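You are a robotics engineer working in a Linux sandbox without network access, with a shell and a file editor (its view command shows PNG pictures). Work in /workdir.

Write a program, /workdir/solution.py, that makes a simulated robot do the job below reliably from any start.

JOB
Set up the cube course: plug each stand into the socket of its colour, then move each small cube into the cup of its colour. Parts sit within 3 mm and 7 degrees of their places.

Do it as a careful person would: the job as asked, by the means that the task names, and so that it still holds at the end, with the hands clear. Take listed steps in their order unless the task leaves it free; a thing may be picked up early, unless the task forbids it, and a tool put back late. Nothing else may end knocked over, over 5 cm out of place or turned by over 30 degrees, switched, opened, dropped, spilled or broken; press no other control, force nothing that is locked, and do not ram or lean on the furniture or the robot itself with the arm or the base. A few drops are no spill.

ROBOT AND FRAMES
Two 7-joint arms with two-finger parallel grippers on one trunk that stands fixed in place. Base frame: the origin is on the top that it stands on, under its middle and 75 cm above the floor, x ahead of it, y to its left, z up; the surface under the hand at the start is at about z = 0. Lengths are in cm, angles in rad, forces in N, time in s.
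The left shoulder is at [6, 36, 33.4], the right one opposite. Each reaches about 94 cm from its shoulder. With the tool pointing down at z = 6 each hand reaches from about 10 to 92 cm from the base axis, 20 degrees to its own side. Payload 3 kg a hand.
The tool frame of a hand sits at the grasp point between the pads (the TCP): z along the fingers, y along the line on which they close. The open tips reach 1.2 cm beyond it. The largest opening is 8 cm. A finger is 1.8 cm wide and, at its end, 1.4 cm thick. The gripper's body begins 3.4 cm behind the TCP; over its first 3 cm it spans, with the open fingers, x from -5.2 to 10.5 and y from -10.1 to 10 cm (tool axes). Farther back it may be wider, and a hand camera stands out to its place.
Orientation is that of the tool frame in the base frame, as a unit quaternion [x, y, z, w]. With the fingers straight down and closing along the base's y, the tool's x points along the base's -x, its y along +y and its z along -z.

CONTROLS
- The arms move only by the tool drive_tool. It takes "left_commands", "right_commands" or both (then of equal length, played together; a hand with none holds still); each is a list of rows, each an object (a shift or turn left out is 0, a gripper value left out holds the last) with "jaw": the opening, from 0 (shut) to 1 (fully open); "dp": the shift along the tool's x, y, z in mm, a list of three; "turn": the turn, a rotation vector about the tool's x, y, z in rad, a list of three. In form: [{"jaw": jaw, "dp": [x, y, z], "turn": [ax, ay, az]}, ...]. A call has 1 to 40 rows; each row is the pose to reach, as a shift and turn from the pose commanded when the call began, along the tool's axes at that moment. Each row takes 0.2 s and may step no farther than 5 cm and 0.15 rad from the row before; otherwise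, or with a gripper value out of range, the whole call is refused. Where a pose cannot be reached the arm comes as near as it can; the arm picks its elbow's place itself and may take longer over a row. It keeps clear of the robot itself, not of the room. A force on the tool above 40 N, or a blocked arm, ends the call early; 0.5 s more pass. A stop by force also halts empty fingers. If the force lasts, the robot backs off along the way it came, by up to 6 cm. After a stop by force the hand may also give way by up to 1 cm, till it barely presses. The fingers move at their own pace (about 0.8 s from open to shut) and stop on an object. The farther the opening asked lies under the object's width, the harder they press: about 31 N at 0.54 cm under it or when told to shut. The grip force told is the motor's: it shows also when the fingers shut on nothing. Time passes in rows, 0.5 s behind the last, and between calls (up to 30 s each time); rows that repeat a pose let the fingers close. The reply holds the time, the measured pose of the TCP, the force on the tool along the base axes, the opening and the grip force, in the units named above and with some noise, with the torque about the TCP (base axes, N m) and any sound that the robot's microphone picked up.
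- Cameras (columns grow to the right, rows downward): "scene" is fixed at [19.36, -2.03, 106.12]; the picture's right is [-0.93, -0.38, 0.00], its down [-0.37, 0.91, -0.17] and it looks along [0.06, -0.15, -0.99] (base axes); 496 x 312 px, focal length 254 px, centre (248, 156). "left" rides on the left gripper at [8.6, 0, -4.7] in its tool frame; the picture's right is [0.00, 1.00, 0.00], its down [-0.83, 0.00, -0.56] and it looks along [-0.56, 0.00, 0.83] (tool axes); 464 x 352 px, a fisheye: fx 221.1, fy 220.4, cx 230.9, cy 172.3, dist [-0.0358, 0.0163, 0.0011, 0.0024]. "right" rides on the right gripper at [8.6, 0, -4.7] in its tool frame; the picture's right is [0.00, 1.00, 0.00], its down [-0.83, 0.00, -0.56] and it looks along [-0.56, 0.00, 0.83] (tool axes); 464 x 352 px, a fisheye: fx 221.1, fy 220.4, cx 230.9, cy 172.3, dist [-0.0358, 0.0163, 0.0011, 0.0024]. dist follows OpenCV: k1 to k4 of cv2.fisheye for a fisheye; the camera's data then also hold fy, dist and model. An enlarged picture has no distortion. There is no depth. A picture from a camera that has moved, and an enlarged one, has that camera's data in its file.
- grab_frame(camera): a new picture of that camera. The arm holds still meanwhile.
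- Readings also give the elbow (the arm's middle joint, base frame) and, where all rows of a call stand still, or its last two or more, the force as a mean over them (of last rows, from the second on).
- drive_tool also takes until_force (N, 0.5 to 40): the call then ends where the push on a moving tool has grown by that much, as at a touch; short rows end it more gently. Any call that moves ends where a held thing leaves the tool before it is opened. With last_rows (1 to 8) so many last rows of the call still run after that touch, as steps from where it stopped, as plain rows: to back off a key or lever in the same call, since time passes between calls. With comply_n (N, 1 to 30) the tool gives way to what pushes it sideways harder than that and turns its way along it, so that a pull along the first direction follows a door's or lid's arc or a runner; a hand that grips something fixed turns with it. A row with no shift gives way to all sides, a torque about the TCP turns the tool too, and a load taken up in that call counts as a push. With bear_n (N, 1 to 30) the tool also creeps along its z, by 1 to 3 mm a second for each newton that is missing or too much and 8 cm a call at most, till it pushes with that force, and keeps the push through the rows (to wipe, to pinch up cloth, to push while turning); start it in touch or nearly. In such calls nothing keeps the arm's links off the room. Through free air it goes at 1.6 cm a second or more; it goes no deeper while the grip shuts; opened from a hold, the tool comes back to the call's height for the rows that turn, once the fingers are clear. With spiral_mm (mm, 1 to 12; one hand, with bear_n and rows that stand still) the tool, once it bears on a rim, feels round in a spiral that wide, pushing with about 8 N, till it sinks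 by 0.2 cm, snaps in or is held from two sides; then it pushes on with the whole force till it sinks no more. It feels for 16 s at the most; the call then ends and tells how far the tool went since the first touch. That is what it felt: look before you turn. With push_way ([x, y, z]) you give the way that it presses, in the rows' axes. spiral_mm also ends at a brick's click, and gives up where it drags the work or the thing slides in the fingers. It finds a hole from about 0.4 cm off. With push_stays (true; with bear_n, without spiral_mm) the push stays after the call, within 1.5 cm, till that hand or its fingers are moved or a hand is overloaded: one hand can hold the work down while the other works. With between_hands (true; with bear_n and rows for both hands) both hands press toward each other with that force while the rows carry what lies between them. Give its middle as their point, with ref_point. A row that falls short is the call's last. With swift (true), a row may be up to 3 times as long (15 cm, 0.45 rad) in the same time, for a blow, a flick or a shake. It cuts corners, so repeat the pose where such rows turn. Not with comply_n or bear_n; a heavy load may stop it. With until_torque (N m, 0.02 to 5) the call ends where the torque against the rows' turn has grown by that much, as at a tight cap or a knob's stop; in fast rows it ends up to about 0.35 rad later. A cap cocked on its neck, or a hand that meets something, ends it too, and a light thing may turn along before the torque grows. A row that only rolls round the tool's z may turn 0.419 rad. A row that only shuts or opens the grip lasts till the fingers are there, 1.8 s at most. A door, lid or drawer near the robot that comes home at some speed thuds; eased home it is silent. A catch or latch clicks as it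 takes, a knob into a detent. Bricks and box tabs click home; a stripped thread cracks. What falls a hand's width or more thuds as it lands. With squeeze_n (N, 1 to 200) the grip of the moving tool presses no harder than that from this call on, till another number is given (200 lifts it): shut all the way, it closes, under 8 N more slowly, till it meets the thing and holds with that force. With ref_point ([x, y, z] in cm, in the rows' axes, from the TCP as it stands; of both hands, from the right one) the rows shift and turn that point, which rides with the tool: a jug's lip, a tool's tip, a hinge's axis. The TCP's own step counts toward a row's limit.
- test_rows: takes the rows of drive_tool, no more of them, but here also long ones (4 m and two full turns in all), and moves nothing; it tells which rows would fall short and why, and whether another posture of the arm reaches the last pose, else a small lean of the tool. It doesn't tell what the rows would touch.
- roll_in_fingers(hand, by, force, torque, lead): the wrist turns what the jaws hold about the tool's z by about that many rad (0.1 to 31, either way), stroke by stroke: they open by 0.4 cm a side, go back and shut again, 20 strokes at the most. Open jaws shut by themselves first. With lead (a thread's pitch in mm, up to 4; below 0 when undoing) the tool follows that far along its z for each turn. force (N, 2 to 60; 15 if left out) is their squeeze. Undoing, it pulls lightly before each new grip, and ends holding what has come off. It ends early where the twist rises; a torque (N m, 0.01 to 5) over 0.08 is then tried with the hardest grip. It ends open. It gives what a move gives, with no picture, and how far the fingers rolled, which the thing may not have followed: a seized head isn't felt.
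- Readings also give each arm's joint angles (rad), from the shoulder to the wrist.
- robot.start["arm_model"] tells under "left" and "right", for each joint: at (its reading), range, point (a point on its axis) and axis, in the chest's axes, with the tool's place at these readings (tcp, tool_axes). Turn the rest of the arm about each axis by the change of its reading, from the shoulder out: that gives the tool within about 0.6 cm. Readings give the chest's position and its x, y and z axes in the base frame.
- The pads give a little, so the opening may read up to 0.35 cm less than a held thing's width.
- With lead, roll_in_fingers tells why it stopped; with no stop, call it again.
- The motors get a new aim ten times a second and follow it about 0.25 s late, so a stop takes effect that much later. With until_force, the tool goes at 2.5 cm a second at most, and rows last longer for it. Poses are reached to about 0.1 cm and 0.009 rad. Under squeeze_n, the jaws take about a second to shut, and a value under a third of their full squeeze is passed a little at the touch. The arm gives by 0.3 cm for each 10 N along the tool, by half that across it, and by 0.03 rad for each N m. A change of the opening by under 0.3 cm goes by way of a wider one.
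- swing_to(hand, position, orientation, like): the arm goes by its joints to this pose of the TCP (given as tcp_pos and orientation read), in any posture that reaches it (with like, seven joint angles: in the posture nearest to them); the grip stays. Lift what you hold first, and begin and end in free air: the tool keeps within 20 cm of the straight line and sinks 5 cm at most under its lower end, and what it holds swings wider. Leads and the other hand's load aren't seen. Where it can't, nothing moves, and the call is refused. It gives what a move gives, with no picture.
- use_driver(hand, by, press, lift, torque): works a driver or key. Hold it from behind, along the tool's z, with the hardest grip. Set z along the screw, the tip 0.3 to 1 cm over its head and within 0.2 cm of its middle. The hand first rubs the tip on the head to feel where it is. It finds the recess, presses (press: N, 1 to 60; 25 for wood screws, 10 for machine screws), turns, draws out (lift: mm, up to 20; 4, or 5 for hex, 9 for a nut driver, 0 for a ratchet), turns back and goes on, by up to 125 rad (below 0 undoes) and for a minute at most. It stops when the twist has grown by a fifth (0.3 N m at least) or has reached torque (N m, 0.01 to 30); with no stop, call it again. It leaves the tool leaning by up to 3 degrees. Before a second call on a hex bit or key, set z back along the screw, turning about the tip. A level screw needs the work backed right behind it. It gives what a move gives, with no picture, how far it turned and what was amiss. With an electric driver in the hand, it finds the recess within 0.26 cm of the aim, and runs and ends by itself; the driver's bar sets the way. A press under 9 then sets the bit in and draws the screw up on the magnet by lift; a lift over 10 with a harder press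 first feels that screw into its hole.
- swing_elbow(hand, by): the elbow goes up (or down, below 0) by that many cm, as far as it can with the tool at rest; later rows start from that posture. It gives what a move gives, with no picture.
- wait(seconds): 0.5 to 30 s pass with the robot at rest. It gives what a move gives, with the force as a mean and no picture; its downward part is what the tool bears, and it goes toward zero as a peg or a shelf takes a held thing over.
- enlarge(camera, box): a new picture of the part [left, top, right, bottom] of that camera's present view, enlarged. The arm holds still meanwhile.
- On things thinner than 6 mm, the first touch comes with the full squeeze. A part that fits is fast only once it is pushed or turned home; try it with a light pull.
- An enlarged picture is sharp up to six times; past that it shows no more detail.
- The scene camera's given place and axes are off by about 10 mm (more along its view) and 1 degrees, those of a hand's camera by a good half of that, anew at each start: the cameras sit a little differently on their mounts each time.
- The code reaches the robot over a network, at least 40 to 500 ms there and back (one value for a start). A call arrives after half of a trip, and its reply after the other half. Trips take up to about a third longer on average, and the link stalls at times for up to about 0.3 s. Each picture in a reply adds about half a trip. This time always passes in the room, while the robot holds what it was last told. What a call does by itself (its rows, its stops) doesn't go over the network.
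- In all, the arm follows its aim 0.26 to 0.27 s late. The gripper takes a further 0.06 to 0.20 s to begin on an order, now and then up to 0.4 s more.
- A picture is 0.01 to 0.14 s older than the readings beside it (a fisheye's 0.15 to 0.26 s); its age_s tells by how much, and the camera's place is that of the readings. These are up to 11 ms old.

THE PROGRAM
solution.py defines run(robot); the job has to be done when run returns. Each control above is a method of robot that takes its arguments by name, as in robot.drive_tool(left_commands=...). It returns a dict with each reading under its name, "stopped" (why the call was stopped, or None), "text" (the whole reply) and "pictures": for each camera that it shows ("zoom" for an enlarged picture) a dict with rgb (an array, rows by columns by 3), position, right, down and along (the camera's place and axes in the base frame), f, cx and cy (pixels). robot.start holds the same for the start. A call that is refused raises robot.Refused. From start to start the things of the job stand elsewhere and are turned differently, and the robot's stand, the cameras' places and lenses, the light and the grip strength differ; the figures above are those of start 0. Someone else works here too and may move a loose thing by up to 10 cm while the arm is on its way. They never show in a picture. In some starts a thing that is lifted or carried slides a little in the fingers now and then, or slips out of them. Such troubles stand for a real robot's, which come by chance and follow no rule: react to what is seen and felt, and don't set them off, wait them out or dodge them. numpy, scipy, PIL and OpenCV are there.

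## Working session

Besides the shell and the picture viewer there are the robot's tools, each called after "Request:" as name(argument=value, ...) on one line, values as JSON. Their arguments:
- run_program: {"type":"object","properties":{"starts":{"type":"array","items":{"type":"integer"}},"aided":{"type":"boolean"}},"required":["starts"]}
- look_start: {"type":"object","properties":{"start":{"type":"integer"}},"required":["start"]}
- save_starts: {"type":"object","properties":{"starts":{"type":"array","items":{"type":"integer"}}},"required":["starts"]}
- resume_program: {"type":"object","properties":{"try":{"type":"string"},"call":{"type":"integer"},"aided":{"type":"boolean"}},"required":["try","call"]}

Start 0 reads:
t: 0.0
left_tcp_pos: [48.5, 0.88, 29.76]
left_orientation: [0.0, 1.0, 0.0, 0.0]
left_contact_force: [0.1, 0.7, 0.8]
left_moment: [-0.02, -0.01, -0.03]
left_grip_width: 8.0
left_grasp_force: 0.1
left_joint angles: [0.625, 0.045, 0.066, 2.105, -0.003, 0.991, 0.693]
left_elbow: [13.57, 29.92, 64.4]
right_tcp_pos: [37.5, -53.27, 27.65]
right_orientation: [0.0, 1.0, 0.0, 0.0]
right_contact_force: [1.0, -0.5, -0.3]
right_moment: [0.02, -0.04, 0.01]
right_grip_width: 8.04
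right_grasp_force: 0.0
right_joint angles: [-0.548, -0.518, 0.047, 2.737, 0.03, 0.923, -0.525]
right_elbow: [-1.29, -31.28, 64.98]
chest position: [0.0, -0.0, 33.4]
chest axes: [[1.0, 0.0, 0.0], [0.0, 1.0, 0.0], [0.0, 0.0, 1.0]]
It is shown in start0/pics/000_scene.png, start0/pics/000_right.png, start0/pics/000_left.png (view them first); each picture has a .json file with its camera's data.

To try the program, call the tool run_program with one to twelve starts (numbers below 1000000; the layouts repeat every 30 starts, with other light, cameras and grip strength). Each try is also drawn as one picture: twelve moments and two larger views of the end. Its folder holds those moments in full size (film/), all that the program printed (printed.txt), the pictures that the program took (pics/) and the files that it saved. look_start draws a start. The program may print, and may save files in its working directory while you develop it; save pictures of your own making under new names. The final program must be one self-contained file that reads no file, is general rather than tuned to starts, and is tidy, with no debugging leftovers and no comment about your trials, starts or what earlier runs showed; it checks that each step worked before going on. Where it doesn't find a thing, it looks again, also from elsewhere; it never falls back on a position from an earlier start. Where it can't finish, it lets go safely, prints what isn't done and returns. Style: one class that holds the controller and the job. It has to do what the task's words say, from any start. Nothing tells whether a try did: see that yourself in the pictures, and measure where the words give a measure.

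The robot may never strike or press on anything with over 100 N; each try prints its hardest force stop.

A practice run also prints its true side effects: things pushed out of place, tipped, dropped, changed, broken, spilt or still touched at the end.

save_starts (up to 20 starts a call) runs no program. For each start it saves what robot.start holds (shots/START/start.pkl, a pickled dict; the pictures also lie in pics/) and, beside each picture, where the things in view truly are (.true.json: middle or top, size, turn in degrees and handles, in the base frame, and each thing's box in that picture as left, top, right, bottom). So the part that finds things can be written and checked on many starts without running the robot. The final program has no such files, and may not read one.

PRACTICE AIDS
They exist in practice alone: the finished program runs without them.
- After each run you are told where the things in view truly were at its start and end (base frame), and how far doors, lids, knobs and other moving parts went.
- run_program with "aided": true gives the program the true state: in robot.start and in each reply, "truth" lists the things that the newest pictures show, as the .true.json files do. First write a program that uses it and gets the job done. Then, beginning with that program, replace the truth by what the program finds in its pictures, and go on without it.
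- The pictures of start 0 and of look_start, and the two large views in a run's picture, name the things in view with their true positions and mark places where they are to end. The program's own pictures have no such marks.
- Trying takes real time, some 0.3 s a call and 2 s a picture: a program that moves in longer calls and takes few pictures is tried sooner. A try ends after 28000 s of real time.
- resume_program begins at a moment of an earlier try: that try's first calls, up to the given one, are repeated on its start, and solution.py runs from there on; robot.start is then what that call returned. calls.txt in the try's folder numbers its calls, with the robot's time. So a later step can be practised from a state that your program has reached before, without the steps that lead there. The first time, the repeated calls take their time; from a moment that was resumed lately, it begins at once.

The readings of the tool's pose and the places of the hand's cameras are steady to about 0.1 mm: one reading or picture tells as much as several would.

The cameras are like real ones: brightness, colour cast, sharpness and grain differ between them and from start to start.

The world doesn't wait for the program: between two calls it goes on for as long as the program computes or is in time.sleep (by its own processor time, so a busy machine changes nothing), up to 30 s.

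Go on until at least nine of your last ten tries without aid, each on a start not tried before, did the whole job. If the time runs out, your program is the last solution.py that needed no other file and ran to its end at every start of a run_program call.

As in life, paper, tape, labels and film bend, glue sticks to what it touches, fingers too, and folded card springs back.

```bash
cd /workdir; ls -laR . | head -50; cat start0/pics/*.json; nproc; free -g; python3 -V
```

```text
.:
total 16
drwxr-xr-x  4 agent agent 4096 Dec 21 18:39 .
drwxr-xr-x 22 root  root  4096 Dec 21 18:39 ..
drwxr-xr-x  2 agent agent 4096 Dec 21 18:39 pics
drwxr-xr-x  3 agent agent 4096 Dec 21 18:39 start0

./pics:
total 8
drwxr-xr-x 2 agent agent 4096 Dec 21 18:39 .
drwxr-xr-x 4 agent agent 4096 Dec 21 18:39 ..

./start0:
total 12
drwxr-xr-x 3 agent agent 4096 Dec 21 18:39 .
drwxr-xr-x 4 agent agent 4096 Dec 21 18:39 ..
drwxr-xr-x 2 agent agent 4096 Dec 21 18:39 pics

./start0/pics:
total 724
drwxr-xr-x 2 agent agent   4096 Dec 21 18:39 .
drwxr-xr-x 3 agent agent   4096 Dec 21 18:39 ..
-rw-r--r-- 1 agent agent    265 Jan  1  1970 000_left.json
-rw-r--r-- 1 agent agent 241450 Jan  1  1970 000_left.png
-rw-r--r-- 1 agent agent    265 Jan  1  1970 000_right.json
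-rw-r--r-- 1 agent agent 234339 Jan  1  1970 000_right.png
-rw-r--r-- 1 agent agent    197 Jan  1  1970 000_scene.json
-rw-r--r-- 1 agent agent 239315 Jan  1  1970 000_scene.png
{"position": [39.86, 0.79, 34.52], "right": [-0.0002, 1.0, -0.0002], "down": [0.8271, 0.0002, 0.5619], "along": [0.5619, 0.0, -0.8271], "f": 221.1, "cx": 230.9, "cy": 172.3, "fy": 220.4, "dist": [-0.0358, 0.0163, 0.0011, 0.0024], "model": "fisheye", "age_s": 0.193}{"position": [28.94, -53.3, 32.36], "right": [-0.0, 1.0, -0.0002], "down": [0.8271, 0.0001, 0.562], "along": [0.562, -0.0001, -0.8271], "f": 221.1, "cx": 230.9, "cy": 172.3, "fy": 220.4, "dist": [-0.0358, 0.0163, 0.0011, 0.0024], "model": "fisheye", "age_s": 0.192}{"position": [19.36, -2.03, 106.12], "right": [-0.9255, -0.3787, 0.0], "down": [-0.3735, 0.9127, -0.1657], "along": [0.0628, -0.1534, -0.9862], "f": 253.9, "cx": 248.0, "cy": 156.0, "age_s": 0.037}2
               total        used        free      shared  buff/cache   available
Mem:               3           0           3           0           0           3
Swap:              0           0           0
Python 3.13.15
```

View /workdir/start0/pics/000_scene.png

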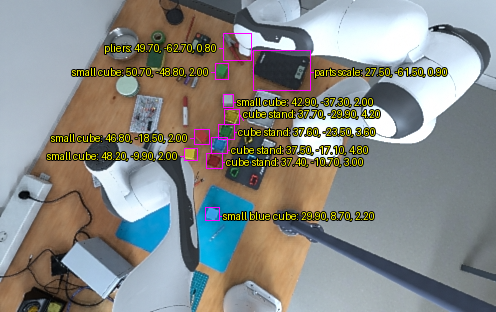

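View /workdir/start0/pics/000_right.png

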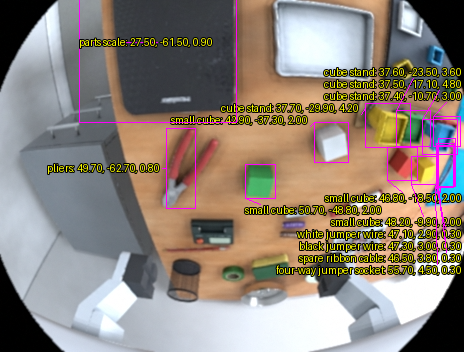

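View /workdir/start0/pics/000_left.png

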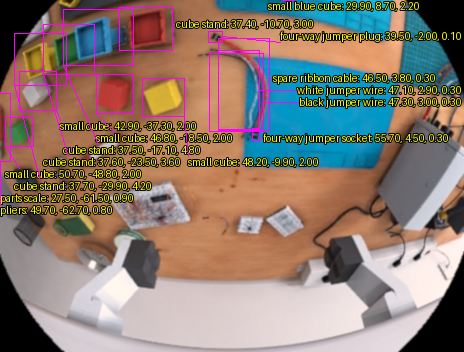

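Request:
save_starts(starts=[0,1,2,3,4,5,6,7,8,9,10,11,12,13,14,15,16,17,18,19])

```text
shots/0: start.pkl, pics/000_scene.true.json, pics/000_right.true.json, pics/000_left.true.json
shots/1: start.pkl, pics/000_scene.true.json, pics/000_right.true.json, pics/000_left.true.json
shots/2: start.pkl, pics/000_scene.true.json, pics/000_right.true.json, pics/000_left.true.json
shots/3: start.pkl, pics/000_scene.true.json, pics/000_right.true.json, pics/000_left.true.json
shots/4: start.pkl, pics/000_scene.true.json, pics/000_right.true.json, pics/000_left.true.json
shots/5: start.pkl, pics/000_scene.true.json, pics/000_right.true.json, pics/000_left.true.json
shots/6: start.pkl, pics/000_scene.true.json, pics/000_right.true.json, pics/000_left.true.json
shots/7: start.pkl, pics/000_scene.true.json, pics/000_right.true.json, pics/000_left.true.json
shots/8: start.pkl, pics/000_scene.true.json, pics/000_right.true.json, pics/000_left.true.json
shots/9: start.pkl, pics/000_scene.true.json, pics/000_right.true.json, pics/000_left.true.json
shots/10: start.pkl, pics/000_scene.true.json, pics/000_right.true.json, pics/000_left.true.json
shots/11: start.pkl, pics/000_scene.true.json, pics/000_right.true.json, pics/000_left.true.json
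shots/12: start.pkl, pics/000_scene.true.json, pics/000_right.true.json, pics/000_left.true.json
shots/13: start.pkl, pics/000_scene.true.json, pics/000_right.true.json, pics/000_left.true.json
shots/14: start.pkl, pics/000_scene.true.json, pics/000_right.true.json, pics/000_left.true.json
shots/15: start.pkl, pics/000_scene.true.json, pics/000_right.true.json, pics/000_left.true.json
shots/16: start.pkl, pics/000_scene.true.json, pics/000_right.true.json, pics/000_left.true.json
shots/17: start.pkl, pics/000_scene.true.json, pics/000_right.true.json, pics/000_left.true.json
shots/18: start.pkl, pics/000_scene.true.json, pics/000_right.true.json, pics/000_left.true.json
shots/19: start.pkl, pics/000_scene.true.json, pics/000_right.true.json, pics/000_left.true.json
```

Request:
look_start(start=1)

```text
t: 0.0
left_tcp_pos: [51.99, -1.84, 30.91]
left_orientation: [0.0, 1.0, 0.0, 0.0]
left_contact_force: [0.9, -0.2, 0.3]
left_moment: [-0.03, -0.01, 0.01]
left_grip_width: 7.98
left_grasp_force: 0.2
left_joint angles: [0.597, 0.162, 0.096, 1.922, -0.017, 1.058, 0.702]
left_elbow: [16.23, 27.84, 63.01]
right_tcp_pos: [37.59, -55.68, 30.29]
right_orientation: [0.0, 1.0, 0.0, 0.0]
right_contact_force: [0.5, 0.4, -0.4]
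right_moment: [0.0, 0.01, 0.02]
right_grip_width: 7.99
right_grasp_force: 0.1
right_joint angles: [-0.579, -0.511, 0.021, 2.658, 0.012, 0.995, -0.567]
right_elbow: [-1.0, -31.18, 65.0]
chest position: [-0.0, -0.0, 33.4]
chest axes: [[1.0, 0.0, 0.0], [0.0, 1.0, 0.0], [0.0, 0.0, 1.0]]
pictures: runs/002_start1/pics/000_scene.png, runs/002_start1/pics/000_right.png, runs/002_start1/pics/000_left.png
```

```bash
cd /workdir; cat shots/0/pics/000_scene.true.json; echo; cat shots/0/pics/000_left.true.json; echo; python3 -c "
import pickle
d=pickle.load(open('shots/0/start.pkl','rb'))
for k,v in d.items():
    if k=='pictures':
        for c,p in v.items(): print(c,{a:(b if a!='rgb' else b.shape) for a,b in p.items()})
    else: print(k,repr(v))
"; pip list 2>/dev/null
```

```text
{"time_s": 0.0, "things": [{"name": "small cube", "centre": [42.9, -37.3, 2.0], "size": [4.0, 4.0, 4.0], "yaw": -158.0, "tilt": 0, "foot_top_z": [0.0, 4.0], "box": [223, 94, 233, 107]}, {"name": "cube stand", "centre": [37.4, -10.7, 3.0], "size": [4.7, 4.7, 4.8], "yaw": 1.0, "tilt": 0, "foot_top_z": [0.6, 5.4], "box": [206, 153, 222, 168]}, {"name": "small cube", "centre": [46.8, -18.5, 2.0], "size": [4.0, 4.0, 4.0], "yaw": 68.0, "tilt": 0, "foot_top_z": [0.0, 4.0], "box": [194, 129, 209, 144]}, {"name": "cube stand", "centre": [37.5, -17.1, 4.8], "size": [4.7, 4.7, 8.4], "yaw": -89.0, "tilt": 0, "foot_top_z": [0.6, 9.0], "box": [211, 137, 227, 153]}, {"name": "small blue cube", "centre": [29.9, 8.7, 2.2], "size": [4.0, 4.0, 4.0], "yaw": 92.0, "tilt": 0, "foot_top_z": [0.2, 4.2], "box": [205, 207, 219, 220]}, {"name": "cube stand", "centre": [37.6, -23.5, 3.6], "size": [4.7, 4.7, 6.0], "yaw": -179.0, "tilt": 0, "foot_top_z": [0.6, 6.6], "box": [218, 124, 234, 139]}, {"name": "small cube", "centre":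 [50.7, -48.8, 2.0], "size": [4.0, 4.0, 4.0], "yaw": 84.0, "tilt": 0, "foot_top_z": [0.0, 4.0], "box": [215, 63, 228, 79]}, {"name": "cube stand", "centre": [37.7, -29.9, 4.2], "size": [4.7, 4.7, 7.2], "yaw": 1.0, "tilt": 0, "foot_top_z": [0.6, 7.8], "box": [224, 109, 239, 124]}, {"name": "small cube", "centre": [48.2, -9.9, 2.0], "size": [4.0, 4.0, 4.0], "yaw": 15.0, "tilt": 0, "foot_top_z": [0.0, 4.0], "box": [184, 148, 197, 160]}, {"name": "parts scale", "centre": [27.5, -61.5, 0.9], "size": [17.0, 22.0, 1.8], "yaw": -90.0, "tilt": 0, "foot_top_z": [0.0, 1.8], "box": [253, 50, 310, 90]}, {"name": "white jumper wire", "centre": [47.1, 2.9, 0.3], "corners": [[54.7, 3.3, 0.4], [54.1, 3.7, 0.4], [42.2, 1.3, 0.3], [41.8, -1.4, 0.1]], "top_z": 0.5}, {"name": "black jumper wire", "centre": [47.3, 3.0, 0.3], "corners": [[55.2, 3.8, 0.3], [53.9, 4.3, 0.3], [42.7, 0.8, 0.3], [42.3, -2.6, 0.1]], "top_z": 0.4}, {"name": "spare ribbon cable", "centre": [46.5, 3.8, 0.3], "corners": [[54.8, 4.7, 0.3], [54.8, 4.7, 0.3], [40.0, -1.2, 0.1], [40.0, -1.2, 0.1]], "top_z": 0.4}, {"name": "pliers", "centre": [49.7, -62.7, 0.8], "size": [17.3, 4.0, 1.6], "yaw": -30.0, "tilt": 1, "foot_top_z": [-0.2, 1.7], "handles": [[46.6, -60.0, 0.7]], "box": [223, 33, 251, 60]}, {"name": "four-way jumper socket", "centre": [55.7, 4.5, 0.3], "size": [1.8, 1.0, 0.3], "yaw": -10.0, "tilt": 0, "foot_top_z": [0.2, 0.4]}, {"name": "four-way jumper plug", "centre": [39.5, -2.0, 0.1], "size": [1.8, 1.0, 0.3], "yaw": -121.0, "tilt": 0, "foot_top_z": [0.0, 0.3]}]}
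{"time_s": 0.0, "things": [{"name": "small cube", "centre": [42.9, -37.3, 2.0], "size": [4.0, 4.0, 4.0], "yaw": -158.0, "tilt": 0, "foot_top_z": [0.0, 4.0], "box": [19, 71, 56, 110]}, {"name": "cube stand", "centre": [37.4, -10.7, 3.0], "size": [4.7, 4.7, 4.8], "yaw": 1.0, "tilt": 0, "foot_top_z": [0.6, 5.4], "box": [119, 7, 172, 50]}, {"name": "small cube", "centre": [46.8, -18.5, 2.0], "size": [4.0, 4.0, 4.0], "yaw": 68.0, "tilt": 0, "foot_top_z": [0.0, 4.0], "box": [96, 74, 133, 113]}, {"name": "cube stand", "centre": [37.5, -17.1, 4.8], "size": [4.7, 4.7, 8.4], "yaw": -89.0, "tilt": 0, "foot_top_z": [0.6, 9.0], "box": [63, 9, 133, 65]}, {"name": "small blue cube", "centre": [29.9, 8.7, 2.2], "size": [4.0, 4.0, 4.0], "yaw": 92.0, "tilt": 0, "foot_top_z": [0.2, 4.2], "box": [268, -42, 320, -1]}, {"name": "cube stand", "centre": [37.6, -23.5, 3.6], "size": [4.7, 4.7, 6.0], "yaw": -179.0, "tilt": 0, "foot_top_z": [0.6, 6.6], "box": [43, 24, 94, 74]}, {"name": "small cube", "centre": [50.7, -48.8, 2.0], "size": [4.0, 4.0, 4.0], "yaw": 84.0, "tilt": 0, "foot_top_z": [0.0, 4.0], "box": [5, 117, 33, 146]}, {"name": "cube stand", "centre": [37.7, -29.9, 4.2], "size": [4.7, 4.7, 7.2], "yaw": 1.0, "tilt": 0, "foot_top_z": [0.6, 7.8], "box": [14, 33, 66, 85]}, {"name": "small cube", "centre": [48.2, -9.9, 2.0], "size": [4.0, 4.0, 4.0], "yaw": 15.0, "tilt": 0, "foot_top_z": [0.0, 4.0], "box": [142, 78, 184, 116]}, {"name": "parts scale", "centre": [27.5, -61.5, 0.9], "size": [17.0, 22.0, 1.8], "yaw": -90.0, "tilt": 0, "foot_top_z": [0.0, 1.8], "box": [-8, 74, -2, 88]}, {"name": "white jumper wire", "centre": [47.1, 2.9, 0.3], "corners": [[54.7, 3.3, 0.4], [54.1, 3.7, 0.4], [42.2, 1.3, 0.3], [41.8, -1.4, 0.1]], "top_z": 0.5, "box": [218, 50, 259, 129]}, {"name": "black jumper wire",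 "centre": [47.3, 3.0, 0.3], "corners": [[55.2, 3.8, 0.3], [53.9, 4.3, 0.3], [42.7, 0.8, 0.3], [42.3, -2.6, 0.1]], "top_z": 0.4, "box": [209, 53, 263, 131]}, {"name": "spare ribbon cable", "centre": [46.5, 3.8, 0.3], "corners": [[54.8, 4.7, 0.3], [54.8, 4.7, 0.3], [40.0, -1.2, 0.1], [40.0, -1.2, 0.1]], "top_z": 0.4, "box": [218, 38, 269, 130]}, {"name": "pliers", "centre": [49.7, -62.7, 0.8], "size": [17.3, 4.0, 1.6], "yaw": -30.0, "tilt": 1, "foot_top_z": [-0.2, 1.7], "handles": [[46.6, -60.0, 0.7]], "box": [-17, 93, 10, 161]}, {"name": "four-way jumper socket", "centre": [55.7, 4.5, 0.3], "size": [1.8, 1.0, 0.3], "yaw": -10.0, "tilt": 0, "foot_top_z": [0.2, 0.4], "box": [252, 128, 259, 140]}, {"name": "four-way jumper plug", "centre": [39.5, -2.0, 0.1], "size": [1.8, 1.0, 0.3], "yaw": -121.0, "tilt": 0, "foot_top_z": [0.0, 0.3], "box": [208, 31, 222, 42]}]}
stopped None
text 't: 0.0\nleft_tcp_pos: [48.5, 0.88, 29.76]\nleft_orientation: [0.0, 1.0, 0.0, 0.0]\nleft_contact_force: [0.1, 0.7, 0.8]\nleft_moment: [-0.02, -0.01, -0.03]\nleft_grip_width: 8.0\nleft_grasp_force: 0.1\nleft_joint angles: [0.625, 0.045, 0.066, 2.105, -0.003, 0.991, 0.693]\nleft_elbow: [13.57, 29.92, 64.4]\nright_tcp_pos: [37.5, -53.27, 27.65]\nright_orientation: [0.0, 1.0, 0.0, 0.0]\nright_contact_force: [1.0, -0.5, -0.3]\nright_moment: [0.02, -0.04, 0.01]\nright_grip_width: 8.04\nright_grasp_force: 0.0\nright_joint angles: [-0.548, -0.518, 0.047, 2.737, 0.03, 0.923, -0.525]\nright_elbow: [-1.29, -31.28, 64.98]\nchest position: [0.0, -0.0, 33.4]\nchest axes: [[1.0, 0.0, 0.0], [0.0, 1.0, 0.0], [0.0, 0.0, 1.0]]'
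t 0.0
left_tcp_pos [48.5, 0.88, 29.76]
left_orientation [0.0, 1.0, 0.0, 0.0]
left_contact_force [0.1, 0.7, 0.8]
left_moment [-0.02, -0.01, -0.03]
left_grip_width 8.0
left_grasp_force 0.1
left_joint angles [0.625, 0.045, 0.066, 2.105, -0.003, 0.991, 0.693]
left_elbow [13.57, 29.92, 64.4]
right_tcp_pos [37.5, -53.27, 27.65]
right_orientation [0.0, 1.0, 0.0, 0.0]
right_contact_force [1.0, -0.5, -0.3]
right_moment [0.02, -0.04, 0.01]
right_grip_width 8.04
right_grasp_force 0.0
right_joint angles [-0.548, -0.518, 0.047, 2.737, 0.03, 0.923, -0.525]
right_elbow [-1.29, -31.28, 64.98]
chest position [0.0, -0.0, 33.4]
chest axes [[1.0, 0.0, 0.0], [0.0, 1.0, 0.0], [0.0, 0.0, 1.0]]
scene {'position': array([ 19.36,  -2.03, 106.12]), 'right': array([-0.9255, -0.3787,  0.    ]), 'down': array([-0.3735,  0.9127, -0.1657]), 'along': array([ 0.0628, -0.1534, -0.9862]), 'f': 253.9, 'cx': 248.0, 'cy': 156.0, 'age_s': 0.037, 'rgb': (312, 496, 3)}
right {'position': array([ 28.94, -53.3 ,  32.36]), 'right': array([-0.e+00,  1.e+00, -2.e-04]), 'down': array([8.271e-01, 1.000e-04, 5.620e-01]), 'along': array([ 5.620e-01, -1.000e-04, -8.271e-01]), 'f': 221.1, 'cx': 230.9, 'cy': 172.3, 'fy': 220.4, 'dist': array([-0.0358,  0.0163,  0.0011,  0.0024]), 'model': 'fisheye', 'age_s': 0.192, 'rgb': (352, 464, 3)}
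left {'position': array([39.86,  0.79, 34.52]), 'right': array([-2.e-04,  1.e+00, -2.e-04]), 'down': array([8.271e-01, 2.000e-04, 5.619e-01]), 'along': array([ 0.5619,  0.    , -0.8271]), 'f': 221.1, 'cx': 230.9, 'cy': 172.3, 'fy': 220.4, 'dist': array([-0.0358,  0.0163,  0.0011,  0.0024]), 'model': 'fisheye', 'age_s': 0.193, 'rgb': (352, 464, 3)}
arm_model {'left': {'at': [0.625, 0.04608, 0.06632, 2.10399, -0.00367, 0.99152, 0.69342], 'range': [[-2.86234, 2.86234], [-1.72788, 1.72788], [-2.86234, 2.86234], [0.10472, 3.03687], [-2.86234, 2.86234], [-0.57596, 3.12414], [-3.64774, 2.07694]], 'point': [[6.0, 36.0, 0.0], [6.0, 36.0, 0.0], [7.18, 35.15, 31.57], [13.53, 29.89, 31.19], [41.74, 6.49, 17.07], [41.74, 6.49, 17.07], [48.51, 0.87, 6.37]], 'axis': [[0.0, 0.0, -1.0], [0.5851, 0.811, 0.0], [-0.0374, 0.027, -0.9989], [0.6376, 0.7704, -0.0031], [-0.6437, 0.5349, 0.5474], [0.6391, 0.7691, 0.0], [0.0, 0.0, 1.0]], 'slides': [False, False, False, False, False, False, False], 'tcp': [48.51, 0.87, -3.63], 'tool_axes': [[-1.0, -0.0001, 0.0], [-0.0001, 1.0, 0.0], [0.0, 0.0, -1.0]]}, 'right': {'at': [-0.54786, -0.51836, 0.0473, 2.7365, 0.02932, 0.9231, -0.52447], 'range': [[-2.86234, 2.86234], [-1.72788, 1.72788], [-2.86234, 2.86234], [0.10472, 3.03687], [-2.86234, 2.86234], [-0.57596, 3.12414], [-3.64774, 2.07694]], 'point': [[6.0, -36.0, 0.0], [6.0, -36.0, 0.0], [-7.37, -27.84, 27.45], [-1.05, -31.24, 31.54], [29.88, -48.86, 14.94], [29.88, -48.86, 14.94], [37.5, -53.27, 4.24]], 'axis': [[0.0, 0.0, 1.0], [0.5209, 0.8536, 0.0], [-0.4229, 0.2581, 0.8686], [0.4853, 0.8741, -0.0235], [0.6903, -0.3994, -0.6033], [0.5008, 0.8656, 0.0], [0.0, 0.0, -1.0]], 'slides': [False, False, False, False, False, False, False], 'tcp': [37.5, -53.27, -5.76], 'tool_axes': [[-1.0, 0.0001, 0.0], [0.0001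, 1.0, 0.0], [0.0, 0.0, -1.0]]}}
```

Request:
save_starts(starts=[20,21,22,23,24,25,26,27,28,29])

```text
shots/20: start.pkl, pics/000_scene.true.json, pics/000_right.true.json, pics/000_left.true.json
shots/21: start.pkl, pics/000_scene.true.json, pics/000_right.true.json, pics/000_left.true.json
shots/22: start.pkl, pics/000_scene.true.json, pics/000_right.true.json, pics/000_left.true.json
shots/23: start.pkl, pics/000_scene.true.json, pics/000_right.true.json, pics/000_left.true.json
shots/24: start.pkl, pics/000_scene.true.json, pics/000_right.true.json, pics/000_left.true.json
shots/25: start.pkl, pics/000_scene.true.json, pics/000_right.true.json, pics/000_left.true.json
shots/26: start.pkl, pics/000_scene.true.json, pics/000_right.true.json, pics/000_left.true.json
shots/27: start.pkl, pics/000_scene.true.json, pics/000_right.true.json, pics/000_left.true.json
shots/28: start.pkl, pics/000_scene.true.json, pics/000_right.true.json, pics/000_left.true.json
shots/29: start.pkl, pics/000_scene.true.json, pics/000_right.true.json, pics/000_left.true.json
```

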